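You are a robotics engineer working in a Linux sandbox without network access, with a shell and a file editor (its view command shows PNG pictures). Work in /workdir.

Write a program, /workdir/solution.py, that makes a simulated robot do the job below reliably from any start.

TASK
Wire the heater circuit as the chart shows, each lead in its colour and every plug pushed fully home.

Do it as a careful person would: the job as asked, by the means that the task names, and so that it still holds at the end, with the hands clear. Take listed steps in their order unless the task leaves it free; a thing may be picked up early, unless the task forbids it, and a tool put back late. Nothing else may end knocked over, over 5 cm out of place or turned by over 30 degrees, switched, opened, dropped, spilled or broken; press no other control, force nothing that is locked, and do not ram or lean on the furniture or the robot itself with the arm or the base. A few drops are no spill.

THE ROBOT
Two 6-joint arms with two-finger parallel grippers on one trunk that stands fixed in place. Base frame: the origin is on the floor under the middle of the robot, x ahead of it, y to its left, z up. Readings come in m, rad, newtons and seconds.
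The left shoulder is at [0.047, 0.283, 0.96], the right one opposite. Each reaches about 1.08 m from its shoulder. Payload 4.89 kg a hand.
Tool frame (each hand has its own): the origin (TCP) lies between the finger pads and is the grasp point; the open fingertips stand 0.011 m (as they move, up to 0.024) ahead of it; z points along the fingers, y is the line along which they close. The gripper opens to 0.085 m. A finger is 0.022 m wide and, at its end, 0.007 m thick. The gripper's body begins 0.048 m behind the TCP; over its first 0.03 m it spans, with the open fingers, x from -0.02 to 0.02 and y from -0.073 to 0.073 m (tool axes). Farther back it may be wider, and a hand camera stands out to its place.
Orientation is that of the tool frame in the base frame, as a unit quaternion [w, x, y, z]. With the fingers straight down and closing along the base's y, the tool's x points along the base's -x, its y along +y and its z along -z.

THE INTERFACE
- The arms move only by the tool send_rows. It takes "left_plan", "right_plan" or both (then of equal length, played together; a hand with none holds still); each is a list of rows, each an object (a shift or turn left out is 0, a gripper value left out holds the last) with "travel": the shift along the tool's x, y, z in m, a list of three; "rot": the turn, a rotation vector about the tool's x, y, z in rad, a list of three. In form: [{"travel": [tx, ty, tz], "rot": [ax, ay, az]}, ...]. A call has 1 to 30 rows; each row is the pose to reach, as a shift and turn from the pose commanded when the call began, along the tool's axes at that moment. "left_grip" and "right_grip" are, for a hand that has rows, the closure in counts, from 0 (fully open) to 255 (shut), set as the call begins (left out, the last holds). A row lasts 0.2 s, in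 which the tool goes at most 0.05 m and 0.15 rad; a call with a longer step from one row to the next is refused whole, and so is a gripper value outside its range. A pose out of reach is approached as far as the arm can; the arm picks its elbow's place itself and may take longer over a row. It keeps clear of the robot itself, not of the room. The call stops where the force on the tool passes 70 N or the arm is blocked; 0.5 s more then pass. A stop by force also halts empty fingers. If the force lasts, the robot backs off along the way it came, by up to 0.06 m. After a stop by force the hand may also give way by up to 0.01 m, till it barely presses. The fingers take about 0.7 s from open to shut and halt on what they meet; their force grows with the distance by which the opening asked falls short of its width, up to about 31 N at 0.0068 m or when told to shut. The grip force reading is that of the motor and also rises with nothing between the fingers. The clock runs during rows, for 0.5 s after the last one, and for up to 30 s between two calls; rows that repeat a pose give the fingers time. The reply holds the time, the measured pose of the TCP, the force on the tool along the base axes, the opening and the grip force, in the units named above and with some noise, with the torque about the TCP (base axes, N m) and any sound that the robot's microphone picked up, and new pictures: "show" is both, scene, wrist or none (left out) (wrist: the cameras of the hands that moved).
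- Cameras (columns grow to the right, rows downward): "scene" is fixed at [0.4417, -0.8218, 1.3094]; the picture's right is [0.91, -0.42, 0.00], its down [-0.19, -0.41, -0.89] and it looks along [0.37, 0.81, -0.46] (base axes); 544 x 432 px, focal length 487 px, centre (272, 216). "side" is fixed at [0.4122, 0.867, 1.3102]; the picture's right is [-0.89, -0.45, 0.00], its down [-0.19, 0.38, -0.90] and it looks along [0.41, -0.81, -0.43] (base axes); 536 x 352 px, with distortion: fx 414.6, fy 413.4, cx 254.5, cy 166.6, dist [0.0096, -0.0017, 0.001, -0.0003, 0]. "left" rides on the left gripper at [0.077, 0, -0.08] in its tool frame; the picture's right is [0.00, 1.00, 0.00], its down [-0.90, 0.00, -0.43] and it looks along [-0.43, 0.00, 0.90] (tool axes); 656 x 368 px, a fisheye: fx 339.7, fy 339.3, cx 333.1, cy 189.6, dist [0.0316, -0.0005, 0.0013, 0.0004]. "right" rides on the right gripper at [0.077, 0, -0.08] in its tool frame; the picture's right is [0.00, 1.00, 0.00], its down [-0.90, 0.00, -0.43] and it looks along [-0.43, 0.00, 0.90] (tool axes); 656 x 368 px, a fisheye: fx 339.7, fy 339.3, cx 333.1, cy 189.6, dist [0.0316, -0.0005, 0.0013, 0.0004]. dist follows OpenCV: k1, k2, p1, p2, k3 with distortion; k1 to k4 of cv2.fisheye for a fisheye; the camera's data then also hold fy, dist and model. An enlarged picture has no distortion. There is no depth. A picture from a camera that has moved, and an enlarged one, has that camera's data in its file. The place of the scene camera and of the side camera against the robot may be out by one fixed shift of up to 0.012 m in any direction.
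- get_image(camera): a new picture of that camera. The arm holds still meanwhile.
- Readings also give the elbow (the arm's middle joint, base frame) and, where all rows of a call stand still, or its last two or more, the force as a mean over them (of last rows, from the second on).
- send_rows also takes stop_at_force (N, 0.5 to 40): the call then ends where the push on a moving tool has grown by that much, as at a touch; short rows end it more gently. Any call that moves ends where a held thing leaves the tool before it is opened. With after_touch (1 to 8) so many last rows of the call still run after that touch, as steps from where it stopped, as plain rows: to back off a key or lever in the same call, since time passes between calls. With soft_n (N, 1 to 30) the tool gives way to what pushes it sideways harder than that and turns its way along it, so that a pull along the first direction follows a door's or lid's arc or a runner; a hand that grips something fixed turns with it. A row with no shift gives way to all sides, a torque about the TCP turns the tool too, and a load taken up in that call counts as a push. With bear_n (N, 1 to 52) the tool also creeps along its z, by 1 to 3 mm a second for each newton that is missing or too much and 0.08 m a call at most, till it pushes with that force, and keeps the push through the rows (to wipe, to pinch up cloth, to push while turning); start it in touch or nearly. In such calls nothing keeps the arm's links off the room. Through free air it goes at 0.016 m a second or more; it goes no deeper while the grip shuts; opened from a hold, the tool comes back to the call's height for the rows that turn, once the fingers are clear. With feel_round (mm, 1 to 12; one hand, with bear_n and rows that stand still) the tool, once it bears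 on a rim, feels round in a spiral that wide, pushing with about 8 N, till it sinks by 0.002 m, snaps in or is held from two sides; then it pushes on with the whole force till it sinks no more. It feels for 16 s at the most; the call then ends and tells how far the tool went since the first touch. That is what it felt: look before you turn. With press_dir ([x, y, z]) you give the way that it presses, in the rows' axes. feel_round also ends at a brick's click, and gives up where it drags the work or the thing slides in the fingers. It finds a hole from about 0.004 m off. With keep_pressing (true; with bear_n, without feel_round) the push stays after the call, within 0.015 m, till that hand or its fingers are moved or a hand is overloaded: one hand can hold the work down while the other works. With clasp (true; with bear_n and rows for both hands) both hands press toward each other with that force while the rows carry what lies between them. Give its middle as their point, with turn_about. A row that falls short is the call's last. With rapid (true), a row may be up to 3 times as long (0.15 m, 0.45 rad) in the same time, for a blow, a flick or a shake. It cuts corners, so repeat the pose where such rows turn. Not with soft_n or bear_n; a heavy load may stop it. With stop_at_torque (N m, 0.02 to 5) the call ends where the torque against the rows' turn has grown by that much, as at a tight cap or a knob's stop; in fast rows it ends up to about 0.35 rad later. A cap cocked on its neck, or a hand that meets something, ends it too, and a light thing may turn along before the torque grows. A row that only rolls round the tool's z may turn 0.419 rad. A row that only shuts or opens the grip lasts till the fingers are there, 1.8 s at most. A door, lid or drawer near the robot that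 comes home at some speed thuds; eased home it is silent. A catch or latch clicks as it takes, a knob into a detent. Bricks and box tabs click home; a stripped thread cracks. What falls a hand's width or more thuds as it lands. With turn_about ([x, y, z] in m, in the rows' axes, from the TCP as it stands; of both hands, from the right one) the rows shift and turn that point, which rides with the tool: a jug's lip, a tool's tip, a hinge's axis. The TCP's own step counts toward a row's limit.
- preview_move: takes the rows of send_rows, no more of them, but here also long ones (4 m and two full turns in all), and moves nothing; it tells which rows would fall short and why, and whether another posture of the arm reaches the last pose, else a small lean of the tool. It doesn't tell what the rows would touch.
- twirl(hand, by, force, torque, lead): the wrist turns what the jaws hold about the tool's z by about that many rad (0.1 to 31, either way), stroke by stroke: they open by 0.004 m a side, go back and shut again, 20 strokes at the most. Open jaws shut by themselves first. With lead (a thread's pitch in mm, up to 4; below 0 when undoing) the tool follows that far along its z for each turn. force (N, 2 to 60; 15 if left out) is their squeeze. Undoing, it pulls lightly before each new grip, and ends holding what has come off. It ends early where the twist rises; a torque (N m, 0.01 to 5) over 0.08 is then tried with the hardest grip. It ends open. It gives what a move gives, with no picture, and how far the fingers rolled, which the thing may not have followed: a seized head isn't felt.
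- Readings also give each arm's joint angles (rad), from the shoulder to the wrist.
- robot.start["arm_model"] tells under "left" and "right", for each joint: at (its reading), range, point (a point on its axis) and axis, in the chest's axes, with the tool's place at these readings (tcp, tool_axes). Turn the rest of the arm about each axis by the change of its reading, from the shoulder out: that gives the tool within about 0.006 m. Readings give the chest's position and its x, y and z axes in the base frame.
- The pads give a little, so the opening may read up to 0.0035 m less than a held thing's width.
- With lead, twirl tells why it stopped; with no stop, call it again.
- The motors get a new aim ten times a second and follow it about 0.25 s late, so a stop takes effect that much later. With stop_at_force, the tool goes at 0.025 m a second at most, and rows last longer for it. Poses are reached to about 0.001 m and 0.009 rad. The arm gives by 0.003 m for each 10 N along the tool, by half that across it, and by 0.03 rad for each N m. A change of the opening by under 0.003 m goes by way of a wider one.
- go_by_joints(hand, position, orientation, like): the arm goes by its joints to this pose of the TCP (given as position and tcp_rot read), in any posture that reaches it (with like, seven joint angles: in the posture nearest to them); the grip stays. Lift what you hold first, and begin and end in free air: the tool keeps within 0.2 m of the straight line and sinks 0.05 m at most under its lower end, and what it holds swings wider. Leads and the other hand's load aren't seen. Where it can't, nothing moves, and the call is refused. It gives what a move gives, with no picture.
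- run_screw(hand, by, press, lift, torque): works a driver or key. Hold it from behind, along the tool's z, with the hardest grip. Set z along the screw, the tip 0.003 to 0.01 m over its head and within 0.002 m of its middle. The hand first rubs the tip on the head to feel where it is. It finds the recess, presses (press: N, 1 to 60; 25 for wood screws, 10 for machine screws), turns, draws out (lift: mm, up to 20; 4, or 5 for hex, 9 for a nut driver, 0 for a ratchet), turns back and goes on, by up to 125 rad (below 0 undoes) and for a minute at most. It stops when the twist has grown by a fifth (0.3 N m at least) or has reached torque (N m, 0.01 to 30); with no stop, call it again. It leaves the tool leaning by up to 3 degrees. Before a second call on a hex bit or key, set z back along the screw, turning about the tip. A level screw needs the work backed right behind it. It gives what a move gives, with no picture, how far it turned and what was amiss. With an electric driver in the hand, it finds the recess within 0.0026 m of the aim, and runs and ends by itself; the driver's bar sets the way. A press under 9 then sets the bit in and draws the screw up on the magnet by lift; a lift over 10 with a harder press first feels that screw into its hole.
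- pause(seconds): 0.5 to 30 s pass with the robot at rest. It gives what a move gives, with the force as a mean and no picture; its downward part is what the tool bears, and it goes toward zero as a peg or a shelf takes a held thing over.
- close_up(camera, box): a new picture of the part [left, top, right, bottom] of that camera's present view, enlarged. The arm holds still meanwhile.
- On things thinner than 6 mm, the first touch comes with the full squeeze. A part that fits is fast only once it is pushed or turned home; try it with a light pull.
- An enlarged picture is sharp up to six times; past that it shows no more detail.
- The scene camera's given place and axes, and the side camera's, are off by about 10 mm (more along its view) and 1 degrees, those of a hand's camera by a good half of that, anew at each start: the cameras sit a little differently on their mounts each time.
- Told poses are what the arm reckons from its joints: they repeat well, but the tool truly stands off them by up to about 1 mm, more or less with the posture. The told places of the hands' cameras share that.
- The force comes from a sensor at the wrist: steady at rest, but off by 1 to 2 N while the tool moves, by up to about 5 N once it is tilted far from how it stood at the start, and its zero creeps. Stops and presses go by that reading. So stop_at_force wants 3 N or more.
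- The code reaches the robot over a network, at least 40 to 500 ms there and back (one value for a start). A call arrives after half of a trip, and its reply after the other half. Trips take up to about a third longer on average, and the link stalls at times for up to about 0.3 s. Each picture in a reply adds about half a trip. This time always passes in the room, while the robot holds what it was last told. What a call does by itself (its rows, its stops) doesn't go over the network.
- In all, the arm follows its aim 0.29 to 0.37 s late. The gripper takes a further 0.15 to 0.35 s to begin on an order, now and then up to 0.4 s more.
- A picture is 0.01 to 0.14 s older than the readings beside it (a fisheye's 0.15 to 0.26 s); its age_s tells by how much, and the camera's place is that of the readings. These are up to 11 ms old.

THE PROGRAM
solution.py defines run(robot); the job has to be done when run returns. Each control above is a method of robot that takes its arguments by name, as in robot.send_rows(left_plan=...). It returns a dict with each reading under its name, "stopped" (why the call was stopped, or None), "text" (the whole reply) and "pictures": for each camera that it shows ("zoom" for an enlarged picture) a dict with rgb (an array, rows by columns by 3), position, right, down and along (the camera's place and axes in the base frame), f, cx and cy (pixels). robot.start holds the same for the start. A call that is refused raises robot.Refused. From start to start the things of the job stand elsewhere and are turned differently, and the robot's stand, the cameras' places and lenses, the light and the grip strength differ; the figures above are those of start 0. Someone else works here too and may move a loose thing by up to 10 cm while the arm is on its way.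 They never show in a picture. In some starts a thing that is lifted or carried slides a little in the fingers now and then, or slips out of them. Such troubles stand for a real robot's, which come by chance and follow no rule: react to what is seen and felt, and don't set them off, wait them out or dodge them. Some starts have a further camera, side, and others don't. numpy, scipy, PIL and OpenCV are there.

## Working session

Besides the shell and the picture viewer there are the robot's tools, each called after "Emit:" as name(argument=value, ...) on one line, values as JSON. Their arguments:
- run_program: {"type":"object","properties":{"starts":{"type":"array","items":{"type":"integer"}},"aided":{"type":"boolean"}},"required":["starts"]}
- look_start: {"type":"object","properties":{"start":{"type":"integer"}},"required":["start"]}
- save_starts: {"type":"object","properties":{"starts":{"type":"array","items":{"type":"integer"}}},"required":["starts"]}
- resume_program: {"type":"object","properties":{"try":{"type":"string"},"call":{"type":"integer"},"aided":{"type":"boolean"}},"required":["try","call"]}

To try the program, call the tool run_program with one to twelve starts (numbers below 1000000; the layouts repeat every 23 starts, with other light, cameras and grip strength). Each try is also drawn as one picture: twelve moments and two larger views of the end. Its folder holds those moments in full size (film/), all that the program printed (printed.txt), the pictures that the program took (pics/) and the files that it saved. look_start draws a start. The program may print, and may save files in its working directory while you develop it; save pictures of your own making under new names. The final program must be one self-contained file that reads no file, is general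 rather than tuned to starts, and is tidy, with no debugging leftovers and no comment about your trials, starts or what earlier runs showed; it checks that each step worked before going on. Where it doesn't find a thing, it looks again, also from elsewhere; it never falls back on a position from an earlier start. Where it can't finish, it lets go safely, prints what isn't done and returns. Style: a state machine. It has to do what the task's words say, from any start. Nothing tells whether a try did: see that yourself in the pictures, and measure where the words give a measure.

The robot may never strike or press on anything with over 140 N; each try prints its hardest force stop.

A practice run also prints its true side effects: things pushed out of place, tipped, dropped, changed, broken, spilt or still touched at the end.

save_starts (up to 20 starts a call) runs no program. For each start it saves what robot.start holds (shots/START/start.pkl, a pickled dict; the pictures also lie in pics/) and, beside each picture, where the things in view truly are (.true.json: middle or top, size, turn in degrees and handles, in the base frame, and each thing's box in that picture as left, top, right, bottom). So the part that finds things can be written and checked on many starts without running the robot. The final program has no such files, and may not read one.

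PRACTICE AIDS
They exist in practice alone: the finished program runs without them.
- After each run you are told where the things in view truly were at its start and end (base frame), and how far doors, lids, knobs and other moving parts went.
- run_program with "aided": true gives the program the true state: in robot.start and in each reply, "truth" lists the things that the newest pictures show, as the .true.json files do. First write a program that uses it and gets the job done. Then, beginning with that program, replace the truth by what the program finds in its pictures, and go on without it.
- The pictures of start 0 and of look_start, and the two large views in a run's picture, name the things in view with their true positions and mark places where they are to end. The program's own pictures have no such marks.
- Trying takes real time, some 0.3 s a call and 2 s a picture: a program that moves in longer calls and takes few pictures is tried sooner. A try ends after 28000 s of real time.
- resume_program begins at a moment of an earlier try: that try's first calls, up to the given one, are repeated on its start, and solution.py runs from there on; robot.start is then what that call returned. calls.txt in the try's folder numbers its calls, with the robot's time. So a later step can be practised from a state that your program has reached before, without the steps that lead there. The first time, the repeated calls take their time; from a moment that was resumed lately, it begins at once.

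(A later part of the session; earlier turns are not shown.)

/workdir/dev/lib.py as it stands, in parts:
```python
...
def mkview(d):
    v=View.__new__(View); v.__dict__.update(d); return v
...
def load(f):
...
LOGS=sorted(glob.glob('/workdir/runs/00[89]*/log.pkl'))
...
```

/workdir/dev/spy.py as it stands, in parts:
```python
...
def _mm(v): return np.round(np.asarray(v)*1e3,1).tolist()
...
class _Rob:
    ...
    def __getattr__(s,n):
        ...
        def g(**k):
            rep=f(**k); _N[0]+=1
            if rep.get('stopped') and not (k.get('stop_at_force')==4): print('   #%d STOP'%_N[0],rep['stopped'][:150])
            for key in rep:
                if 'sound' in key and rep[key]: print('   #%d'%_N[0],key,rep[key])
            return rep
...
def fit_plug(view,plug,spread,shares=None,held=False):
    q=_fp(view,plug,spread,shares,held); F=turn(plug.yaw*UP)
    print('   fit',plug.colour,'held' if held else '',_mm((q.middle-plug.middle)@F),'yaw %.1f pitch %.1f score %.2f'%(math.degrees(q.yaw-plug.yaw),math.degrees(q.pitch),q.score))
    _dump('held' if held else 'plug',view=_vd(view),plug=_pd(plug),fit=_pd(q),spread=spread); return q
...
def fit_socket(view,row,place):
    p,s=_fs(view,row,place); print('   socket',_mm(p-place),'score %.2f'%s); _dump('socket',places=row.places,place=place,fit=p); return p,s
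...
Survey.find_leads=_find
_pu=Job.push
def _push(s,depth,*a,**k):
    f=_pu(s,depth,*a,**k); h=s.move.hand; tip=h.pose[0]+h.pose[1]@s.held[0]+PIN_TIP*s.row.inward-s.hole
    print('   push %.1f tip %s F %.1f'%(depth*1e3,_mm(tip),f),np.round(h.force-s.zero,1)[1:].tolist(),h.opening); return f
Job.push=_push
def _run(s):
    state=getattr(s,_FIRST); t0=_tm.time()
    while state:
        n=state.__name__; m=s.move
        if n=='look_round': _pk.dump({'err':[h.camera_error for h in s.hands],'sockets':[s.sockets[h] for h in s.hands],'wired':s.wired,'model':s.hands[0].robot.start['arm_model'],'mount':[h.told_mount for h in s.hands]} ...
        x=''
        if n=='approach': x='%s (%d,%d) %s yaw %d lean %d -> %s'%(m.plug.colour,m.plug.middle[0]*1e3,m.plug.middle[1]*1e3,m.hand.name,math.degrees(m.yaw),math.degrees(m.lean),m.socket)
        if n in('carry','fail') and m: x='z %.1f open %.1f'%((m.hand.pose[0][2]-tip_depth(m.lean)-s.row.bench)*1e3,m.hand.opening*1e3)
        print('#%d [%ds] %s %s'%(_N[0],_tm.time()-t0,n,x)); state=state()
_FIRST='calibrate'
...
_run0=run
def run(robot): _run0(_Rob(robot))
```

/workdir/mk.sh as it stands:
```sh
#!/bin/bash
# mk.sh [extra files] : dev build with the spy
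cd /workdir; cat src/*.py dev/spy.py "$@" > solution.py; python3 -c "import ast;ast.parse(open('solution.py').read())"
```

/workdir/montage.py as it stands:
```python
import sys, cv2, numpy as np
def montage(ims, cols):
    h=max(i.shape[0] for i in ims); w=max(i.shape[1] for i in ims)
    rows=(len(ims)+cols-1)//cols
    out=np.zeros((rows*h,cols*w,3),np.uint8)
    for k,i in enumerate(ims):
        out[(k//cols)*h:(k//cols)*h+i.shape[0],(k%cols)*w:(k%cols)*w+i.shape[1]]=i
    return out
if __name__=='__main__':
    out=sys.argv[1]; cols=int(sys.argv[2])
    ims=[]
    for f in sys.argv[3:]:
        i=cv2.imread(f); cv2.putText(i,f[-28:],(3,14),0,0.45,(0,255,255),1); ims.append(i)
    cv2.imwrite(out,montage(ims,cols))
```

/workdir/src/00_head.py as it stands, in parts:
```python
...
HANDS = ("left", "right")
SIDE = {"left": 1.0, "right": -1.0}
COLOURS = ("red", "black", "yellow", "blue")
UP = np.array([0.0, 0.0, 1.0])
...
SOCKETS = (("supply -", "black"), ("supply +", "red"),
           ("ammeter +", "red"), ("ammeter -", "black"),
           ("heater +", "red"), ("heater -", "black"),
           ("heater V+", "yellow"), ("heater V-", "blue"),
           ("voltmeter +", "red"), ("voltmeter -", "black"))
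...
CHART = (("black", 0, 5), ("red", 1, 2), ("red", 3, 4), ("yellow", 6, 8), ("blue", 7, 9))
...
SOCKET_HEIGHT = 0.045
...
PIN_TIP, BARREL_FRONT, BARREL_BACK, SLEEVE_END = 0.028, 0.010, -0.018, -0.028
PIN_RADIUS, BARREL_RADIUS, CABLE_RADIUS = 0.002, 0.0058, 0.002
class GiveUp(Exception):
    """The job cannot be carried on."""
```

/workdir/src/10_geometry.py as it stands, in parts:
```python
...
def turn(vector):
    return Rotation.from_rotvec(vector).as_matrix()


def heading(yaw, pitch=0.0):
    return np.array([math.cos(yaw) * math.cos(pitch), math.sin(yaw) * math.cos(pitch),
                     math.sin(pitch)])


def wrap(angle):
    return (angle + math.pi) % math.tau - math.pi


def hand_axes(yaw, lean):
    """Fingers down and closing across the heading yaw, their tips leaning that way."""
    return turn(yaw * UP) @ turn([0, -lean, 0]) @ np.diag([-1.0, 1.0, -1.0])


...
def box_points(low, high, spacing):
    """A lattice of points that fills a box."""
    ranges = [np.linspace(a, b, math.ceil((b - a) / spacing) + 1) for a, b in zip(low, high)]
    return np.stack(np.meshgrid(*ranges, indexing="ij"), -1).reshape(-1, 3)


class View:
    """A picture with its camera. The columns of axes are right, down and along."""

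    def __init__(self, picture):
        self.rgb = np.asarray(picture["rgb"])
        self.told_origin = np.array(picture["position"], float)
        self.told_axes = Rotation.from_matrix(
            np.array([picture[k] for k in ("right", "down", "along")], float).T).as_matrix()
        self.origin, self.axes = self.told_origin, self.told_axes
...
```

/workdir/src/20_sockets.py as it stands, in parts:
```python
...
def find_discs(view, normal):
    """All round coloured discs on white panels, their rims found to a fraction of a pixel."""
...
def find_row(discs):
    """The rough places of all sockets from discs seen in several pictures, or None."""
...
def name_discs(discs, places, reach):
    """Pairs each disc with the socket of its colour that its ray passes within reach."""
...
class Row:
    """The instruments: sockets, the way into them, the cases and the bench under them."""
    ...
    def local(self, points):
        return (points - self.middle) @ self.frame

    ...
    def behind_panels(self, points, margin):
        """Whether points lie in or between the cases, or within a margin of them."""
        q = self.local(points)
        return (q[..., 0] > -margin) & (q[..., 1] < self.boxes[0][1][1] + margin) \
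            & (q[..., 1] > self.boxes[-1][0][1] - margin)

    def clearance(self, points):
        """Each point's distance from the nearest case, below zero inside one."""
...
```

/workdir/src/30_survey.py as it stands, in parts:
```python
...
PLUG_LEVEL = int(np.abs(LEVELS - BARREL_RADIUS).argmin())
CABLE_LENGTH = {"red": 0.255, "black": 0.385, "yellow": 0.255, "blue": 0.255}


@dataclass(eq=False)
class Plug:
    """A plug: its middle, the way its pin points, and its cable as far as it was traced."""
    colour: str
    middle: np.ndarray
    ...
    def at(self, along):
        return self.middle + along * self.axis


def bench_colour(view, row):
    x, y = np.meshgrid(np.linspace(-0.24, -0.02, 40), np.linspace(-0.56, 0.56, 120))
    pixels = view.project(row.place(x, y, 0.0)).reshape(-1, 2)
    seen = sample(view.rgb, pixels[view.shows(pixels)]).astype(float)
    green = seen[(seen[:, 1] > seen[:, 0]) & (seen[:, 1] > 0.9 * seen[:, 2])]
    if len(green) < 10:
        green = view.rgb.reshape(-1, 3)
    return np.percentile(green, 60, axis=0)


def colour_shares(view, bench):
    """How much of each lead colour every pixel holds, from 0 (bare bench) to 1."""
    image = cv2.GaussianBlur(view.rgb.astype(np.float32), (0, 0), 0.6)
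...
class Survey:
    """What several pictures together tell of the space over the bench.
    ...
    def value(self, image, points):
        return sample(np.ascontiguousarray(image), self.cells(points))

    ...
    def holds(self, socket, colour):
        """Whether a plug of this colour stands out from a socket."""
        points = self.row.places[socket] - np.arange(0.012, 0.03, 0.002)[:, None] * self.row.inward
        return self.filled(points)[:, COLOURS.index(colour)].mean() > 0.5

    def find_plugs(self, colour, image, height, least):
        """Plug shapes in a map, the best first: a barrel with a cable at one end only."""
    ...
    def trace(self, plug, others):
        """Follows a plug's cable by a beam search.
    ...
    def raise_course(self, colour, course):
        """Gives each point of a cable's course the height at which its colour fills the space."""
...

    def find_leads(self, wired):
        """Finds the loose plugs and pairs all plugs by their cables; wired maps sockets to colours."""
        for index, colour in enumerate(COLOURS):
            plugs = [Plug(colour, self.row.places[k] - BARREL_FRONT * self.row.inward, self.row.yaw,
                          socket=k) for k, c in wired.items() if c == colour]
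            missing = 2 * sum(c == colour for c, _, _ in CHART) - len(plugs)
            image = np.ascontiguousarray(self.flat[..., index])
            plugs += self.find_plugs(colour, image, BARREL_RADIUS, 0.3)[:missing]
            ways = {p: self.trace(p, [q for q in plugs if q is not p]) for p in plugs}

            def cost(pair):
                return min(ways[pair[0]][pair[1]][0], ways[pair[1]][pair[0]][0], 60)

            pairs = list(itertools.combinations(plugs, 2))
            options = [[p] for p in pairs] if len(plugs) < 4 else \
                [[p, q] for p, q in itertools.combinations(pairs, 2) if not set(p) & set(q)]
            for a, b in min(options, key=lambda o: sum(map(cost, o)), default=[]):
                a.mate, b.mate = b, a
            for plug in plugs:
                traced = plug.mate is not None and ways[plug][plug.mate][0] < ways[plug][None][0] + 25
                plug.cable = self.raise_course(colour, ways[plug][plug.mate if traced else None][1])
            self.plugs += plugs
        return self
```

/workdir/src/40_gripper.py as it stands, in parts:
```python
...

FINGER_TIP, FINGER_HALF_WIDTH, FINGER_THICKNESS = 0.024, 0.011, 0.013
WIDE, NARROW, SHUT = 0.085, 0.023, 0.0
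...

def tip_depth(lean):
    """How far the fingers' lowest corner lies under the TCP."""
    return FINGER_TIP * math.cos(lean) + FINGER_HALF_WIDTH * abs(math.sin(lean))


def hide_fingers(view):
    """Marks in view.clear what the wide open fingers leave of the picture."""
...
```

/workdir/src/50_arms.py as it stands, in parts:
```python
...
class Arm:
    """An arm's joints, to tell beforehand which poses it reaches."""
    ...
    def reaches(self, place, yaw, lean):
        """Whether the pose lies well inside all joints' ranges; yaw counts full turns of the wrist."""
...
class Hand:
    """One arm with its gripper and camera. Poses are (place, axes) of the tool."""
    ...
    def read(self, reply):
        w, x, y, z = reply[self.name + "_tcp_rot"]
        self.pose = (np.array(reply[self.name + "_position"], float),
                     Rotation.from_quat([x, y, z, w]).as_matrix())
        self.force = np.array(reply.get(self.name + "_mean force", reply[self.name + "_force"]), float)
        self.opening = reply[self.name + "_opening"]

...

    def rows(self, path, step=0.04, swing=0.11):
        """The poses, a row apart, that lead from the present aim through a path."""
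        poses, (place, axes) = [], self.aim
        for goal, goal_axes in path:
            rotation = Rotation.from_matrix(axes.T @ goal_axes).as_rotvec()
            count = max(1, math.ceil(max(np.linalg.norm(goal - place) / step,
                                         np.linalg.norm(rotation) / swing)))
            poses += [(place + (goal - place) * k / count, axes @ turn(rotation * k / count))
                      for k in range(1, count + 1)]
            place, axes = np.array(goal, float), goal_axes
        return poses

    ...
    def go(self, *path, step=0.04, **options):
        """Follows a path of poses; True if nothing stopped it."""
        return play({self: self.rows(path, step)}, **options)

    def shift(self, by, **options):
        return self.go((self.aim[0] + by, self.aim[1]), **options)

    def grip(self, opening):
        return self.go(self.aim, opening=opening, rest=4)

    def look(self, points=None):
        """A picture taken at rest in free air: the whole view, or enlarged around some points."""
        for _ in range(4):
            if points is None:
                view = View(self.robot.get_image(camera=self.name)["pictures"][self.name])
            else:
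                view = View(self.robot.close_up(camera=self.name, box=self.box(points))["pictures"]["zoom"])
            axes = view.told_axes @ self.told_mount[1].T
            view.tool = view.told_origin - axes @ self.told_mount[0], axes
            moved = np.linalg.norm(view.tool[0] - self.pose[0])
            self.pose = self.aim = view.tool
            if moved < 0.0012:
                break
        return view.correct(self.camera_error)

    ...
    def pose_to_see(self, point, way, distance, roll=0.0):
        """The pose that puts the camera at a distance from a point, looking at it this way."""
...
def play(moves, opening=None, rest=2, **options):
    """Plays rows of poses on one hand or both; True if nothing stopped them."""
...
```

View /workdir/runs/014_start0/film.png

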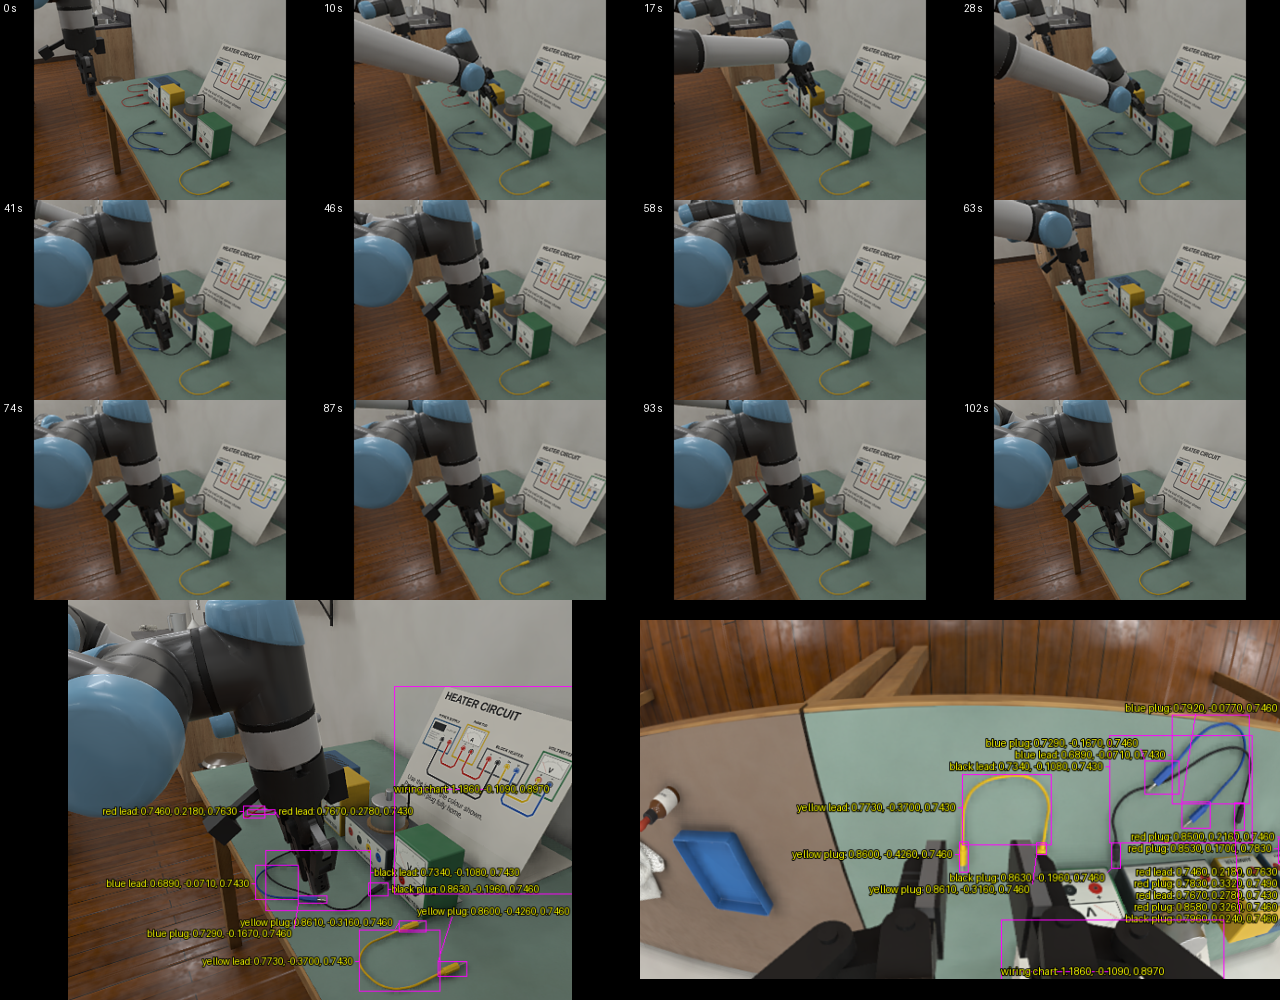

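```bash
cd /workdir && python3 - <<'EOF'
import cv2,glob
from montage import montage
fs=sorted(glob.glob('runs/014_start0/pics/*side.png')); print(fs)
cv2.imwrite('view/a.png',montage([cv2.resize(cv2.imread(f)[30:330,120:400],None,fx=1.2,fy=1.2) for f in [fs[k] for k in (-11,-10,-8,-6,-4,-3,-2,-1)]],4))
EOF
```

```text
['runs/014_start0/pics/075_side.png', 'runs/014_start0/pics/077_side.png', 'runs/014_start0/pics/080_side.png', 'runs/014_start0/pics/082_side.png', 'runs/014_start0/pics/083_side.png', 'runs/014_start0/pics/085_side.png', 'runs/014_start0/pics/086_side.png', 'runs/014_start0/pics/089_side.png', 'runs/014_start0/pics/091_side.png', 'runs/014_start0/pics/093_side.png', 'runs/014_start0/pics/096_side.png', 'runs/014_start0/pics/098_side.png']
```

View /workdir/view/a.png

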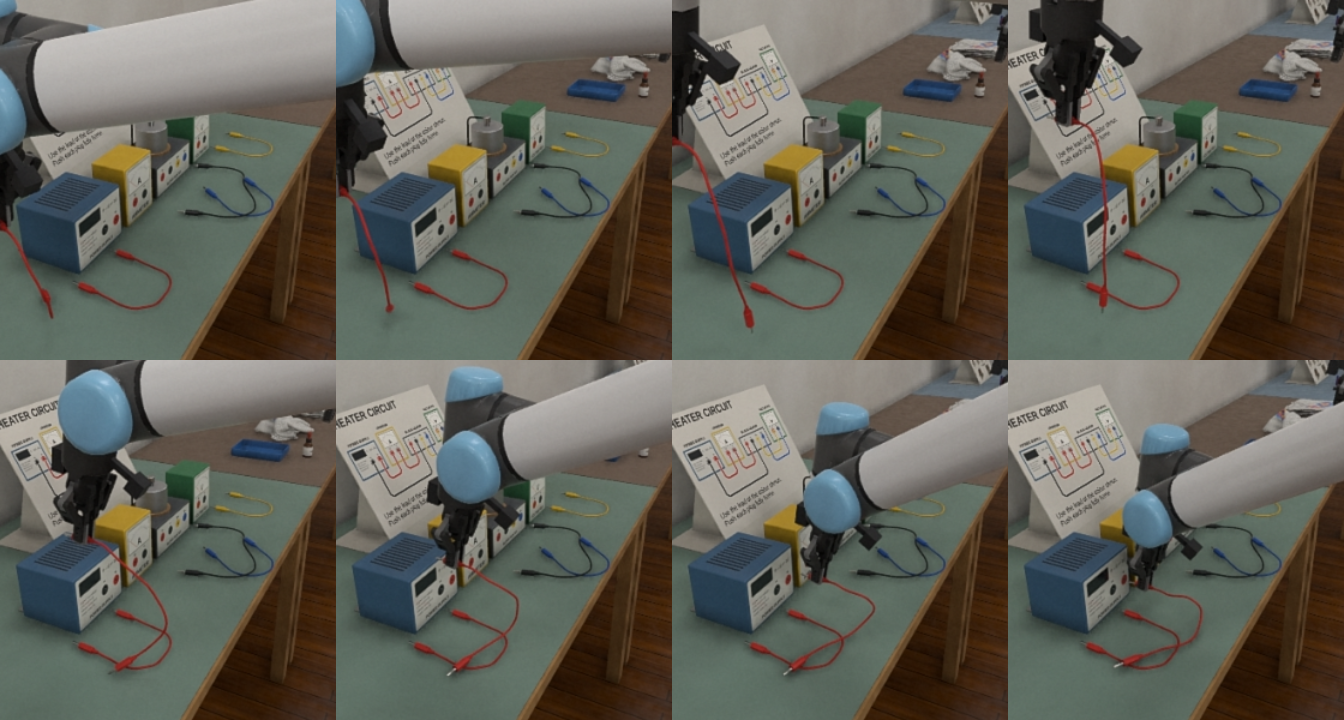

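```bash
cd /workdir
python3 - <<'EOF'
s=open('src/10_geometry.py').read()
s=s.replace('''class View:''','''def box_distance(points, boxes):
    """Each point's distance from the nearest of some boxes, below zero inside one."""
    least = np.full(points.shape[:-1], np.inf)
    for low, high in boxes:
        out = np.maximum(low - points, points - high)
        least = np.minimum(least, np.linalg.norm(np.maximum(out, 0), axis=-1) + np.minimum(out.max(-1), 0))
    return least


def plan_distance(points, others):
    """Each point's distance from the nearest of some others, as seen from above."""
    return np.linalg.norm(points[:, None, :2] - others[:, :2], axis=2).min(1, initial=np.inf)


def ramp(value, zero, one):
    return np.clip((value - zero) / (one - zero), 0, 1)


class View:''')
open('src/10_geometry.py','w').write(s)
s=open('src/20_sockets.py').read()
a=s.index('''        q = self.local(points)
        least = np.full''')
s=s[:a]+"        return box_distance(self.local(points), self.boxes)\n\n\n"
open('src/20_sockets.py','w').write(s)

s=open('src/40_gripper.py').read()
a=s.index("FINGER_TIP, FINGER_HALF"); b=s.index("def tip_depth")
s=s[:a]+'''FINGER_TIP, FINGER_HALF_WIDTH = 0.024, 0.011
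WIDE, NARROW, SHUT = 0.085, 0.019, 0.0
GRIP_AT = -0.007

# Boxes in the tool frame around the nearly shut gripper: fingers, links, body and camera.
GRIPPER_BOXES = np.array([
    ([-0.011, -0.022, -0.012], [0.011, 0.022, 0.024]), ([-0.014, -0.040, -0.035], [0.014, 0.040, -0.012]),
    ([-0.020, -0.057, -0.055], [0.020, 0.057, -0.035]), ([-0.020, -0.067, -0.100], [0.020, 0.067, -0.055]),
    ([-0.036, -0.036, -0.170], [0.036, 0.036, -0.100]), ([-0.055, -0.016, -0.120], [-0.030, 0.016, -0.082]),
    ([0.064, -0.014, -0.110], [0.100, 0.014, -0.074])])
GRIPPER_POINTS = np.concatenate([box_points(low, high, 0.018) for low, high in GRIPPER_BOXES])


'''+s[b:]
open('src/40_gripper.py','w').write(s)

s=open('src/30_survey.py').read()
s=s.replace('CABLE_LENGTH = {"red": 0.255, "black": 0.385, "yellow": 0.255, "blue": 0.255}','CABLE_LENGTH = {"red": 0.26, "black": 0.385, "yellow": 0.26, "blue": 0.26}')
s=s.replace('''        return self.middle + along * self.axis

''','''        return self.middle + along * self.axis

    @property
    def body(self):
        return self.at(BODY_STATIONS[:, None])

    def near(self, other, reach=0.015):
        return self.colour == other.colour and np.linalg.norm(self.middle - other.middle) < reach


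def seated(row, socket, colour):
    """A plug that is home in a socket."""
    return Plug(colour, row.places[socket] - BARREL_FRONT * row.inward, row.yaw, socket=socket)

''')
s=s.replace('''

@dataclass(eq=False)
class Plug''','''BODY_STATIONS = np.arange(SLEEVE_END, PIN_TIP, 0.004)
BODY_RADII = np.interp(BODY_STATIONS, [SLEEVE_END, BARREL_BACK, BARREL_FRONT, BARREL_FRONT + 0.001],
                       [0.003, BARREL_RADIUS, BARREL_RADIUS, PIN_RADIUS])


@dataclass(eq=False)
class Plug''',1)
a=s.index("    def find_leads")
s=s[:a]+'''    def find_leads(self, wired, before):
        """Finds the loose plugs and pairs all plugs by their cables.

        wired maps sockets to colours. Pairs among the plugs of the survey before are favoured.
        """
        for index, colour in enumerate(COLOURS):
            plugs = [seated(self.row, k, colour) for k, c in wired.items() if c == colour]
            missing = 2 * sum(c == colour for c, _, _ in CHART) - len(plugs)
            image = np.ascontiguousarray(self.flat[..., index])
            plugs += self.find_plugs(colour, image, BARREL_RADIUS, 0.3)[:missing] if missing else []
            ways = {p: self.trace(p, [q for q in plugs if q is not p]) for p in plugs}

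            def cost(pair):
                a, b = pair
                known = any(p.mate and p.near(a) and p.mate.near(b) for p in before)
                return min(ways[a][b][0], ways[b][a][0], 70) - 15 * known

            pairs = list(itertools.combinations(plugs, 2))
            options = [[p] for p in pairs] if len(plugs) < 4 else \\
                [[p, q] for p, q in itertools.combinations(pairs, 2) if not set(p) & set(q)]
            for a, b in min(options, key=lambda o: sum(map(cost, o)), default=[]):
                a.mate, b.mate = b, a
            for plug in plugs:
                traced = plug.mate is not None and ways[plug][plug.mate][0] < ways[plug][None][0] + 25
                course = self.raise_course(colour, ways[plug][plug.mate if traced else None][1])
                plug.cable = course[:len(course) // 2 + 1] if traced else course
            self.plugs += plugs


'''
open('src/30_survey.py','w').write(s)
EOF
cat > src/60_plan.py <<'EOF'
# ---------------------------------------------------------------- choosing the next plug

LEANS = (0.17, 0.26, 0.35, 0.43)
CARRY_HEIGHT = 0.09
STAND_OFF = PIN_TIP + 0.014
# A lead that hangs from a level plug has its other end so far behind that plug, and
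# so much further down than its cable is long.
HANG_BACK, HANG_EXTRA = 0.085, 0.035


@dataclass
class Grip:
    """How a plug sits in the fingers: its middle in the tool frame, and the lean that levels it."""
    offset: np.ndarray
    lean: float

    @classmethod
    def of(cls, plug, pose):
        place, axes = pose
        return cls((plug.middle - place) @ axes, math.asin(axes[:, 2] @ heading(plug.yaw)) - plug.pitch)

    def pose(self, middle, yaw):
        """The tool's pose that puts the plug's middle there, level and pointing that way."""
        axes = hand_axes(yaw, self.lean)
        return middle - axes @ self.offset, axes


@dataclass
class Move:
    """A plug, the hand that takes it with this yaw and lean, and its way to a socket.

    The route holds the plug's places and yaws. landing is where its other end is to be laid.
    """
    plug: Plug
    hand: Hand
    yaw: float
    lean: float
    socket: int
    route: list
    landing: np.ndarray


def grasp_pose(plug, yaw, lean, bench):
    """The fingers across the barrel, their tips as low as the bench allows."""
    axes, spot = hand_axes(yaw, lean), plug.at(GRIP_AT)
    floor = max(bench, spot[2] - 0.008)
    return spot - (floor + tip_depth(lean) - spot[2]) / math.cos(lean) * axes[:, 2], axes


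def swept_distance(points, pose):
    """How far points are from the space that the gripper sweeps on its way down to a pose."""
    below = points[:, None] - np.arange(0, 0.065, 0.005)[:, None] * UP
    return box_distance((below - pose[0]) @ pose[1], GRIPPER_BOXES).min(1, initial=np.inf)


class Planner:
    """Weighs the plugs of a survey against each other. setbacks are the moves that went wrong."""

    def __init__(self, survey, hands, setbacks):
        self.survey, self.row, self.hands, self.setbacks = survey, survey.row, hands, setbacks
        self.plugs = survey.plugs
        self.loose = [p for p in self.plugs if p.socket is None]
        self.taken = {p.socket: p for p in self.plugs if p.socket is not None}

    def targets(self, plug):
        """The sockets that a plug may go to, each with the one for its lead's other end."""
        pairs = [(a, b) for colour, a, b in CHART if colour == plug.colour]
        pairs += [(b, a) for a, b in pairs]
        if plug.mate and plug.mate.socket is not None:
            return [(a, b) for a, b in pairs if b == plug.mate.socket and a not in self.taken]
        pairs = [pair for pair in pairs if all(self.taken.get(k, plug) is plug for k in pair)]
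        rivals = [p for p in self.loose if p.colour == plug.colour and p not in (plug, plug.mate)]
        if len(pairs) > 2 and rivals:
            leftmost = np.mean([p.middle[1] for p in rivals]) < (plug.middle[1] + (plug.mate or plug).middle[1]) / 2
            pairs = pairs[0::2] if leftmost else pairs[1::2]
        return pairs

    def hindrance(self, plug, pose):
        """What it costs to take a plug with the tool at this pose, for all that is in the way."""
        if self.row.clearance(pose[0] + GRIPPER_POINTS @ pose[1].T).min() < 0.003:
            return math.inf
        cost = 0.0
        for other in self.plugs:
            cable = other.cable[plan_distance(other.cable, plug.middle[None]) < 0.12]
            cost += min(ramp(swept_distance(cable, pose), 0.005, 0.001).sum() * 0.6, 6)
            if other is plug:
                continue
            gap = (swept_distance(other.body, pose) - BODY_RADII).min()
            if other.socket is not None and (gap < 0.002 or plan_distance(plug.body, other.body).min() < 0.012):
                return math.inf
            cost += 16 * ramp(gap, 0.002, -0.003)
        return cost

    def unrest(self, spots, lead):
        """How bad each spot is for a loose plug to lie on till it is picked up."""
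        cost = 10 * ramp(self.row.clearance(spots), 0.11, 0.05) \
            + 12 * ramp(self.survey.value(self.survey.margin, spots), 0.06, 0.015)
        for other in self.plugs:
            if other not in lead:
                wired = other.socket is not None
                cost += 7 * ramp(plan_distance(spots, other.body), 0.075 if wired else 0.06, 0.02)
                cost += (5 if wired else 2) * ramp(plan_distance(spots, other.cable), 0.05, 0.01)
        for move in self.setbacks:
            if move.landing is not None:
                cost += 4 * ramp(plan_distance(spots, move.landing[None]), 0.07, 0.02)
        return cost

    def burial(self, plug, pair):
        """What it costs that the wired lead will hang over plugs of leads that are still loose."""
        ends = self.row.local(self.row.places[list(pair)])[:, 1]
        depth = 0.03 + (CABLE_LENGTH[plug.colour] - 0.5 * np.ptp(ends)) / 2

        def under(other):
            x, y, _ = self.row.local(other.middle)
            return other.socket is None and x > -depth and abs(y - ends.mean()) < np.ptp(ends) / 2 + 0.04

        return sum(4 if other.mate and under(other.mate) else 1.5
                   for other in self.loose if other not in (plug, plug.mate) and under(other))

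    def landings(self, plug, pair):
        """Where the other end may lie, with the cost, the best first; None leaves it where it is."""
        mate, row, length = plug.mate, self.row, CABLE_LENGTH[plug.colour]
        if mate and mate.socket is not None:
            return [(0.0, None)]
        here, there = row.local(row.places[list(pair)])[:, 1]
        x, y = np.meshgrid(np.arange(-0.20, -0.119, 0.02), np.arange(-length + 0.04, length - 0.039, 0.02))
        x, y = x[np.abs(y) > 0.095], y[np.abs(y) > 0.095]
        spots = row.place(x, here + y, 0.0)
        costs = 3 + self.unrest(spots, (plug, mate)) + 1.5 * (y * (there - here) < 0) \
            + 6 * np.abs(np.abs(y) - 0.6 * length) + 8 * ramp(-np.sign(row.places[pair[1], 1]) * spots[:, 1], 0.03, 0.12)
        options = [(costs[k], spots[k]) for k in np.argsort(costs)[:24:3]]
        if mate and plug.socket is None:
            span = plan_distance(row.place(np.array([-0.04, -0.09]), here, 0.0), mate.middle[None])
            if span.min() > 0.08 and span.max() < length - 0.045:
                options.append((self.unrest(mate.middle[None], (plug, mate))[0], None))
        return sorted(options, key=lambda option: option[0])

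    def route(self, plug, yaw, socket, landing):
        """The plug's places and yaws from where it is to just before a socket."""
        row = self.row
        x, y, _ = row.local(plug.middle)
        goal, swing = row.local(row.places[socket])[1], yaw - row.yaw
        way = []
        if plug.socket is not None:
            x = -STAND_OFF
            way.append((x, y, SOCKET_HEIGHT, swing))
        lane = -0.06 - 0.013 * abs(swing)
        way.append((x, y, CARRY_HEIGHT, swing))
        if landing is None:
            way += [(min(x, lane), y, CARRY_HEIGHT, swing),
                    ((min(x, lane) + lane) / 2, (y + goal) / 2, CARRY_HEIGHT, swing / 2)]
        else:
            x, spot, _ = row.local(landing) + [HANG_BACK, 0, 0]
            touch = CABLE_LENGTH[plug.colour] + HANG_EXTRA
            way += [(min(x, lane), y, 0.18, swing / 2), (x, y, touch + 0.055, 0), (x, spot, touch + 0.055, 0),
                    (x, spot, touch - 0.045, 0)]
        way += [(-0.06, goal, CARRY_HEIGHT, 0), (-STAND_OFF, goal, SOCKET_HEIGHT + 0.012, 0),
                (-STAND_OFF, goal, SOCKET_HEIGHT, 0)]
        return [(row.place(x, y, height), row.yaw + swing) for x, y, height, swing in way]

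    def passable(self, hand, grip, route):
        """Whether the arm gets along a route, clear of the cases, and can push the plug home."""
        for (start, first), (end, last) in zip(route, route[1:]):
            for share in (0.25, 0.5, 0.75, 1):
                place, axes = grip.pose(start + share * (end - start), first + share * (last - first))
                if self.row.clearance(place + GRIPPER_POINTS @ axes.T).min() < 0.004:
                    return False
        home = route[-1][0] + STAND_OFF * self.row.inward, route[-1][1]
        return all(hand.arm.reaches(grip.pose(middle, yaw)[0], yaw, grip.lean) for middle, yaw in [home] + route[:-2])

    def moves(self, plug, pair):
        """The first way found to bring a plug to the first socket of a pair, with its cost."""
        poses = {lean: grasp_pose(plug, plug.yaw, lean, self.row.bench) for lean in LEANS}
        hindrances = {lean: self.hindrance(plug, pose) + 3 * lean for lean, pose in poses.items()}
        hands = sorted(self.hands, key=lambda h: -SIDE[h.name] * (plug.middle[1] + self.row.places[pair[0], 1]))
        yaws = [yaw for yaw in (plug.yaw, plug.yaw - math.copysign(math.tau, plug.yaw)) if abs(yaw) < 3.6]
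        grasps = [(hand, lean, yaw) for lean in sorted(LEANS, key=hindrances.get) for hand in hands for yaw in yaws
                  if hindrances[lean] < 14 and hand.arm.reaches(poses[lean][0], yaw, lean)]
        for cost, landing in self.landings(plug, pair):
            for hand, lean, yaw in grasps:
                route = self.route(plug, yaw, pair[0], landing)
                if self.passable(hand, Grip.of(plug, poses[lean]), route):
                    return cost + hindrances[lean], Move(plug, hand, yaw, lean, pair[0], route, landing)
        return math.inf, None

    def best_move(self):
        """Finishes a lead before it starts another, and takes a plug out again only as a last resort."""
        options = []
        for plug in self.plugs:
            for pair in self.targets(plug):
                cost = 6 * sum(move.plug.near(plug) for move in self.setbacks) + 10 * ramp(plug.score, 0.6, 0.3)
                if plug.socket is not None:
                    cost += 8 + 3 * (pair[0] != plug.socket)
                elif not plug.mate or plug.mate.socket is None:
                    cost += 12 + self.burial(plug, pair) + 4 * abs(plug.middle[1] - self.row.places[pair[0], 1])
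                options.append((cost, plug, pair))
        least, best = math.inf, None
        for cost, plug, pair in sorted(options, key=lambda option: option[0]):
            if cost < least:
                extra, move = self.moves(plug, pair)
                if cost + extra < least:
                    least, best = cost + extra, move
        return best


EOF
cat > dev/t13.py <<'EOF'
exec(open('dev/lib.py').read())
class FH:
    def __init__(s,st,n): s.name=n; s.arm=Arm(st,n)
st=pickle.load(open('shots/0/start.pkl','rb')); H=[FH(st,n) for n in HANDS]
def say(m): return 'None' if m is None else '%s(%d,%d)%s %s yaw %d lean %d ->%d land %s'%(m.plug.colour,m.plug.middle[0]*1e3,m.plug.middle[1]*1e3,m.plug.socket,m.hand.name,math.degrees(m.yaw),math.degrees(m.lean),m.socket,None if m.landing is None else np.round(m.landing[:2]*1e3))
def reload(f,before=()):
    D=pickle.load(open(f,'rb')); S=Survey(Row(D['places']),[mkview(v) for v in D['views']]); S.find_leads(D['wired'],before); return S
if __name__=='__main__':
  for f in LOGS:
    L=load(f); P=L['places']; r=Row(np.vstack([P['left'][:5],P['right'][5:]]))
    S=Survey(r,[hide_fingers(v) for h,v,pose in L['survey']]); S.find_leads({},[])
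    t=time.time(); Pl=Planner(S,H,[]); m=Pl.best_move(); t=time.time()-t
    print(L['start'],'%.1fs'%t,say(m),'|',' '.join('%s:%.0f'%(p.colour[:3],min(Pl.hindrance(p,grasp_pose(p,p.yaw,l,r.bench)) for l in LEANS)) for p in S.plugs))
  for f in sorted(glob.glob('runs/013*/d*survey.pkl'))[1:8]:
    S=reload(f); Pl=Planner(S,H,[]); print(f[-14:],say(Pl.best_move()),'|',' '.join('%s:%.0f'%(p.colour[:3],min(Pl.hindrance(p,grasp_pose(p,p.yaw,l,r.bench)) for l in LEANS)) for p in S.plugs))
EOF
python3 dev/t13.py
```

```text
11 0.3s red(650,200)None left yaw -29 lean 9 ->3 land None | red:0 red:0 red:inf red:0 bla:0 bla:0 yel:0 yel:inf blu:0 blu:0
17 3.1s blue(862,-248)None right yaw 0 lean 14 ->7 land [ 768. -360.] | red:4 red:0 red:0 red:0 bla:0 bla:0 yel:0 yel:inf blu:0 blu:0
1 0.1s blue(796,-102)None right yaw 22 lean 9 ->7 land None | red:0 red:0 red:0 red:0 bla:0 bla:0 yel:0 yel:0 blu:0 blu:0
10 0.6s blue(740,-265)None right yaw 0 lean 9 ->9 land None | red:0 red:0 red:inf red:0 bla:0 bla:0 yel:0 yel:0 blu:0 blu:0
13 1.6s blue(767,-294)None right yaw 22 lean 9 ->9 land None | red:0 red:0 red:0 red:0 bla:0 bla:2 yel:0 yel:0 blu:0 blu:3
14 0.1s red(736,145)None left yaw 7 lean 9 ->3 land None | red:0 red:0 red:0 red:0 bla:0 bla:0 yel:inf yel:0 blu:3 blu:0
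16 0.5s red(809,1)None left yaw 15 lean 9 ->3 land None | red:inf red:0 red:0 red:0 bla:0 bla:0 yel:0 yel:0 blu:0 blu:0
19 0.4s red(841,27)None right yaw -7 lean 9 ->3 land [ 711. -176.] | red:0 red:0 red:0 red:0 bla:0 bla:7 yel:0 yel:0 blu:4 blu:0
2 0.3s red(802,57)None left yaw 29 lean 9 ->4 land [682. 170.] | red:0 red:0 red:0 red:0 bla:0 bla:0 yel:0 yel:3 blu:0 blu:0
21 0.4s blue(769,-150)None right yaw 15 lean 9 ->9 land [660. -66.] | red:0 red:0 red:2 red:0 bla:0 bla:0 yel:2 yel:0 blu:0 blu:0
3 0.7s blue(854,-132)None right yaw -7 lean 9 ->7 land [ 771. -311.] | red:4 red:0 red:0 red:0 bla:0 bla:4 yel:0 yel:0 blu:0 blu:0
4 0.1s red(832,111)None left yaw 29 lean 9 ->3 land None | red:0 red:0 red:0 red:0 bla:0 bla:0 yel:0 yel:inf blu:0 blu:0
7 0.6s red(741,323)None left yaw -7 lean 9 ->3 land None | red:0 red:0 red:0 red:0 bla:0 bla:0 yel:0 yel:0 blu:0 blu:2
8 0.5s black(783,-162)None right yaw 29 lean 9 ->5 land None | red:0 red:0 red:0 red:0 bla:0 bla:0 yel:0 yel:0 blu:0 blu:4
078_survey.pkl red(878,169)1 left yaw 0 lean 9 ->4 land [709. 129.] | red:0 red:16 red:16 red:1 bla:0 bla:0 yel:0 yel:0 blu:2 blu:0
094_survey.pkl red(878,169)1 left yaw 0 lean 9 ->4 land [709. 129.] | red:0 red:16 red:16 red:1 bla:0 bla:0 yel:0 yel:0 blu:3 blu:0
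122_survey.pkl black(791,17)None left yaw -45 lean 9 ->0 land None | red:0 red:16 red:16 red:1 bla:0 bla:0 yel:0 yel:0 blu:0 blu:5
150_survey.pkl red(878,169)1 left yaw 0 lean 9 ->4 land [709. 129.] | red:0 red:16 red:16 red:inf bla:0 bla:0 yel:0 yel:0 blu:0 blu:6
178_survey.pkl blue(793,-86)None right yaw 52 lean 9 ->7 land None | red:0 red:16 red:16 red:inf bla:0 bla:0 yel:0 yel:inf blu:0 blu:0
206_survey.pkl red(878,169)1 left yaw 0 lean 9 ->4 land [709. 129.] | red:0 red:16 red:16 red:inf bla:0 bla:0 yel:0 yel:inf blu:0 blu:0
234_survey.pkl yellow(880,-235)8 right yaw 0 lean 9 ->8 land [710. -76.] | red:0 red:16 red:16 red:inf bla:0 bla:0 yel:0 yel:inf blu:0 blu:0
```

```bash
cd /workdir && wc -l src/*.py
cat > src/70_job.py <<'EOF'
# ---------------------------------------------------------------- the job

# Survey poses of the left hand (x, y, z, lean); the right hand's are their mirror images.
INNER, MIDDLE, OUTER = (0.62, 0.11, 1.015, 0.17), (0.757, 0.26, 1.02, 0.0), (0.62, 0.42, 1.015, 0.17)
# Shifts of those poses, for looking again from elsewhere.
OUTLOOKS = ((0.0, 0.0, 0.0), (-0.05, 0.03, 0.03), (0.03, -0.03, 0.05), (-0.09, 0.0, 0.08))
# Calibration views of a socket: yaw, tilt downward, roll and distance of the camera.
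CALIBRATION_VIEWS = ((0, 0.8, 0, 0.24), (-0.45, 0.9, -0.5, 0.24), (-0.45, 0.6, 0.5, 0.22), (0, 0.45, 0, 0.2),
                     (0.45, 0.6, -0.5, 0.22), (0.45, 0.9, 0.5, 0.24), (0, 0.7, 0, 0.17))
CRUISE_HEIGHT, HOVER_HEIGHT = 0.22, 0.06
PIN_LENGTH = PIN_TIP - BARREL_FRONT
ARM_STIFFNESS, HOME_FORCE = 3300.0, 20.0
MOST_ROUNDS = 45


def survey_pose(hand, pose, outlook=0):
    x, y, z, lean = pose
    return np.array([x, SIDE[hand.name] * y, z]) + OUTLOOKS[outlook], hand_axes(0, lean)


def fly(paths, **options):
    """Moves hands briskly through the free air above the instruments."""
    if not play({hand: hand.rows(path, 0.09, 0.27) for hand, path in paths.items()}, rapid=True, **options):
        raise GiveUp("an arm was stopped in free air")


class Job:
    """The state machine. Each state is a method that returns the next state."""

    def __init__(self, robot):
        self.hands = [Hand(robot, name) for name in HANDS]
        self.row = None
        self.sockets = {}
        self.wired = {}
        self.plugs = []
        self.setbacks = []
        self.survey = self.move = self.grip = self.hole = None
        self.outlook = self.rounds = self.misses = 0

    def run(self):
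        state = self.calibrate
        while state:
            state = state()

    def sweep(self):
        """Pictures of the whole bench, three from each hand."""
        views = {hand: [] for hand in self.hands}
        stations = [(INNER, OUTER), (MIDDLE, MIDDLE), (OUTER, INNER)]
        if self.move and self.move.hand.name == "right":
            stations.reverse()
        for poses in stations:
            fly({hand: [survey_pose(hand, pose, self.outlook)] for hand, pose in zip(self.hands, poses)}, opening=WIDE)
            for hand in self.hands:
                views[hand].append(hide_fingers(hand.look()))
        return views

    def elsewhere(self, state, trouble):
        """Goes back to a state that looks, this time from other places."""
        self.outlook += 1
        if self.outlook == len(OUTLOOKS):
            raise GiveUp(trouble)
        return state

    def calibrate(self):
        views = self.sweep()
        discs = {hand: [d for view in views[hand] for d in find_discs(view, heading(0))] for hand in self.hands}
        places = find_row(sum(discs.values(), []))
        if places is None:
            return self.elsewhere(self.calibrate, "the sockets were not found")
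        yaw = Row(places).yaw
        for hand, socket in zip(self.hands[::-1], (6, 2)):
            for turned, tilt, roll, distance in CALIBRATION_VIEWS:
                fly({hand: [hand.pose_to_see(places[socket], heading(yaw + turned, -tilt), distance, roll)]})
                discs[hand] += find_discs(hand.look(), heading(yaw))
            fly({hand: [survey_pose(hand, OUTER)]}, rest=0)
            hand.camera_error, self.sockets[hand], miss = calibrate(name_discs(discs[hand], places, 0.025), places)
            if miss > 0.0006:
                return self.elsewhere(self.calibrate, "a camera could not be calibrated")
        left, right = (self.sockets[hand] for hand in self.hands)
        self.row = Row(np.vstack([left[:5], right[5:]]))
        self.outlook = 0
        return self.look_round

    def look_round(self):
        self.rounds += 1
        if self.rounds > MOST_ROUNDS:
            raise GiveUp("too many attempts")
        self.survey = Survey(self.row, sum(self.sweep().values(), []))
        self.wired = {k: colour for k, colour in self.wired.items() if self.survey.holds(k, colour)}
        self.survey.find_leads(self.wired, self.plugs)
        self.plugs = self.survey.plugs
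        return self.inspect if len(self.wired) == len(SOCKETS) else self.choose

    def choose(self):
        self.move = Planner(self.survey, self.hands, self.setbacks).best_move()
        if self.move is None:
            return self.elsewhere(self.look_round, "no plug can be taken")
        self.outlook = self.misses = 0
        return self.approach

    def above(self, place):
        return np.array([place[0], place[1], max(place[2], self.row.bench + CRUISE_HEIGHT)])

    def measure(self, hand, plug, spread):
        view = hand.look()
        shares = colour_shares(view, bench_colour(view, self.row))[..., COLOURS.index(plug.colour)]
        return fit_plug(view, plug, spread, np.ascontiguousarray(shares))

    def approach(self):
        move, hand = self.move, self.move.hand
        place, axes = grasp_pose(move.plug, move.yaw, move.lean, self.row.bench)
        other = self.hands[hand is self.hands[0]]
        halfway = (hand.aim[0] + self.above(place)) / 2, hand_axes(move.yaw / 2, move.lean)
        fly({hand: [halfway, (self.above(place), axes)], other: [survey_pose(other, OUTER)]}, opening=NARROW, rest=0)
        if not hand.go((place + HOVER_HEIGHT * UP, axes), rest=1):
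            return self.let_go
        plug = self.measure(hand, move.plug, (0.005, 0.004, 0.001, 0.08, 0.03))
        if plug.score < 0.8:
            return self.let_go
        move.yaw += plug.yaw - move.plug.yaw
        move.plug = plug
        return self.grasp

    def grasp(self):
        move, hand = self.move, self.move.hand
        place, axes = grasp_pose(move.plug, move.yaw, move.lean, self.row.bench)
        if not hand.go((place + 0.03 * UP, axes), (place + 0.015 * UP, axes), rest=0):
            return self.let_go
        feel = 0.005 * (move.plug.socket is None)
        rows = [(place + height * UP, axes) for height in np.r_[0.012:0.004:-0.003, 0.0045:-feel - 0.001:-0.0015]]
        touched = not play({hand: rows}, rest=0, stop_at_force=4)
        if hand.pose[0][2] > place[2] + 0.0075:
            return self.let_go
        hand.go((hand.pose[0] + 0.0005 * UP if touched else place, axes), opening=SHUT, rest=2)
        if not 0.009 < hand.opening < 0.0135:
            return self.let_go
        self.grip = Grip.of(move.plug, hand.pose)
        self.grip.offset[1] = 0.0
        self.wired.pop(move.plug.socket, None)
        return self.carry

    def carry(self):
        move, hand = self.move, self.move.hand
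        poses = [self.grip.pose(middle, yaw) for middle, yaw in move.route]
        rows = hand.rows(poses[:1], 0.005 if move.plug.socket is not None else 0.02)
        rows += hand.rows(poses[1:], 0.03, start=poses[0])
        if not play({hand: rows}) or hand.opening < 0.008:
            return self.let_go
        return self.align

    def align(self):
        move, hand, row = self.move, self.move.hand, self.row
        place, axes = hand.pose
        plug = Plug(move.plug.colour, place + axes @ self.grip.offset, row.yaw)
        socket = self.sockets[hand][move.socket]
        view = hand.look(np.array([plug.at(SLEEVE_END - 0.004), socket + 0.013 * UP]))
        plug = fit_plug(view, plug, (0.003, 0.0015, 0.002, 0.015, 0.08), held=True)
        self.hole, score = fit_socket(view, row, socket)
        self.grip = Grip.of(plug, view.tool)
        return self.insert

    def tip_at(self, depth):
        """The pose that puts the pin's tip so deep into its socket."""
        return self.grip.pose(self.hole + (depth - PIN_TIP) * self.row.inward, self.row.yaw)

    def push(self, free, *depths, step=0.003):
        """Aims the pin's tip at these depths in turn. Returns the force against it and its true depth."""
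        hand = self.move.hand
        hand.go(*map(self.tip_at, depths), step=step)
        tip = hand.pose[0] + hand.pose[1] @ self.grip.offset + PIN_TIP * self.row.inward
        return (free - hand.force) @ self.row.inward, (tip - self.hole) @ self.row.inward

    def insert(self):
        free = self.move.hand.force
        force, _ = self.push(free, -0.005, 0.005)
        if force > 8:
            self.push(free, -0.014)
            return self.let_go
        aim = PIN_LENGTH + HOME_FORCE / ARM_STIFFNESS + 0.001
        force, depth = self.push(free, aim)
        for _ in range(3):
            if force < HOME_FORCE - 4:
                aim += (HOME_FORCE - force) / ARM_STIFFNESS
                force, depth = self.push(free, aim)
        rest = aim - force / ARM_STIFFNESS
        pull, pulled = self.push(free, rest - 0.0011, step=0.004)
        self.move.hand.go(*map(self.tip_at, (aim, aim, rest + 0.0003)), step=0.004, rest=0)
        self.wired[self.move.socket] = self.move.plug.colour
        return self.release

    def withdraw(self):
        """Opens the fingers and takes the hand straight up."""
        hand = self.move.hand
        hand.go(hand.aim, opening=NARROW, rest=0)
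        self.grip = None
        place, axes = hand.aim
        yaw = self.move.yaw + wrap(math.atan2(-axes[0, 1], axes[1, 1]) - self.move.yaw)
        rows = hand.rows([(place + 0.02 * UP, axes)], 0.01)
        rows += hand.rows([(self.above(place + 0.02 * UP), axes)], 0.045, start=rows[-1])
        play({hand: rows}, rest=0)
        if 2.5 < abs(yaw) < 4:
            fly({hand: [(hand.aim[0], hand_axes(yaw / 2, self.move.lean))]}, rest=0)

    def release(self):
        self.withdraw()
        return self.look_round

    def let_go(self):
        self.setbacks.append(self.move)
        self.withdraw()
        return self.look_round

    def inspect(self):
        return None


def run(robot):
    try:
        Job(robot).run()
    except GiveUp as reason:
        print("Not done:", reason)
EOF
python3 - <<'EOF'
s=open('/workdir/src/50_arms.py').read()
s=s.replace('''    def rows(self, path, step=0.04, swing=0.11):
        """The poses, a row apart, that lead from the present aim through a path."""
        poses, (place, axes) = [], self.aim''','''    def rows(self, path, step=0.04, swing=0.13, start=None):
        """The poses, a row apart, that lead through a path from start or the present aim."""
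        poses, (place, axes) = [], start or self.aim''')
a=s.index("    def shift(self"); b=s.index("    def look(self")
s=s[:a]+s[b:]
open('/workdir/src/50_arms.py','w').write(s)
s=open('/workdir/dev/spy.py').read()
a=s.index("_pu=Job.push"); b=s.index("def _run(s)")
s=s[:a]+'''_pu=Job.push
def _push(s,free,*d,**k):
    r=_pu(s,free,*d,**k); h=s.move.hand; tip=h.pose[0]+h.pose[1]@s.grip.offset+PIN_TIP*s.row.inward-s.hole
    print('   push %.1f tip %s F %.1f'%(d[-1]*1e3,_mm(tip),r[0]),np.round(h.force-free,1)[1:].tolist(),h.opening); return r
Job.push=_push
'''+s[b:]
s=s.replace("""x='%s (%d,%d) %s yaw %d lean %d -> %s'%(m.plug.colour,m.plug.middle[0]*1e3,m.plug.middle[1]*1e3,m.hand.name,math.degrees(m.yaw),math.degrees(m.lean),m.socket)""","""x='%s (%d,%d)%s %s yaw %d lean %d -> %s land %s'%(m.plug.colour,m.plug.middle[0]*1e3,m.plug.middle[1]*1e3,'' if m.plug.socket is None else ' FROM %d'%m.plug.socket,m.hand.name,math.degrees(m.yaw),math.degrees(m.lean),m.socket,None if m.landing is None else np.round(m.landing[:2]*1e3).astype(int).tolist())""")
s=s.replace("('carry','fail')","('carry','let_go','set_down')")
s=s.replace("print('#%d [%ds] %s %s'%(_N[0],_tm.time()-t0,n,x)); state=state()","print('#%d [%ds/%ds] %s %s'%(_N[0],_tm.time()-t0,_V[0],n,x)); state=state()")
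s=s.replace("rep=f(**k); _N[0]+=1","rep=f(**k); _N[0]+=1; _V[0]=rep.get('time',_V[0])")
s=s.replace("def run(robot): _run0(_Rob(robot))","""def run(robot):
    import builtins
    global print
    f=open('log.txt','w'); t0=_tm.time(); brief=[]
    def print(*a):
        t=' '.join(map(str,a)); f.write(t+'\\n'); f.flush()
        if any(w in t for w in ('STOP','let_go','set_down','FROM','Not done','Done','sound')): brief.append(t[:110])
    try: _run0(_Rob(robot))
    finally: builtins.print('\\n'.join(brief[-8:])); builtins.print('wall',_tm.strftime('%H:%M:%S',_tm.gmtime(t0)),int(_tm.time()-t0))""")
open('/workdir/dev/spy.py','w').write(s)
EOF
cat > lg.sh <<'EOF'
#!/bin/bash
# lg.sh RUNGLOB [full] : short form of the dev log
for d in /workdir/runs/$1*; do echo "== $(basename $d)"; if [ -n "$2" ]; then cat $d/log.txt; else grep -v -e "push " -e "] choose" -e "] insert" -e "] release" -e "] grasp" -e "] align" -e "] look_round" -e "   socket" -e "   wired" $d/log.txt; fi | cut -c1-260; done
EOF
chmod +x lg.sh; ./mk.sh
```

```text
   46 src/00_head.py
  112 src/10_geometry.py
  187 src/20_sockets.py
  285 src/30_survey.py
  129 src/35_fit.py
   33 src/40_gripper.py
  145 src/50_arms.py
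  205 src/60_plan.py
  194 src/70_job.py
 1336 total
```

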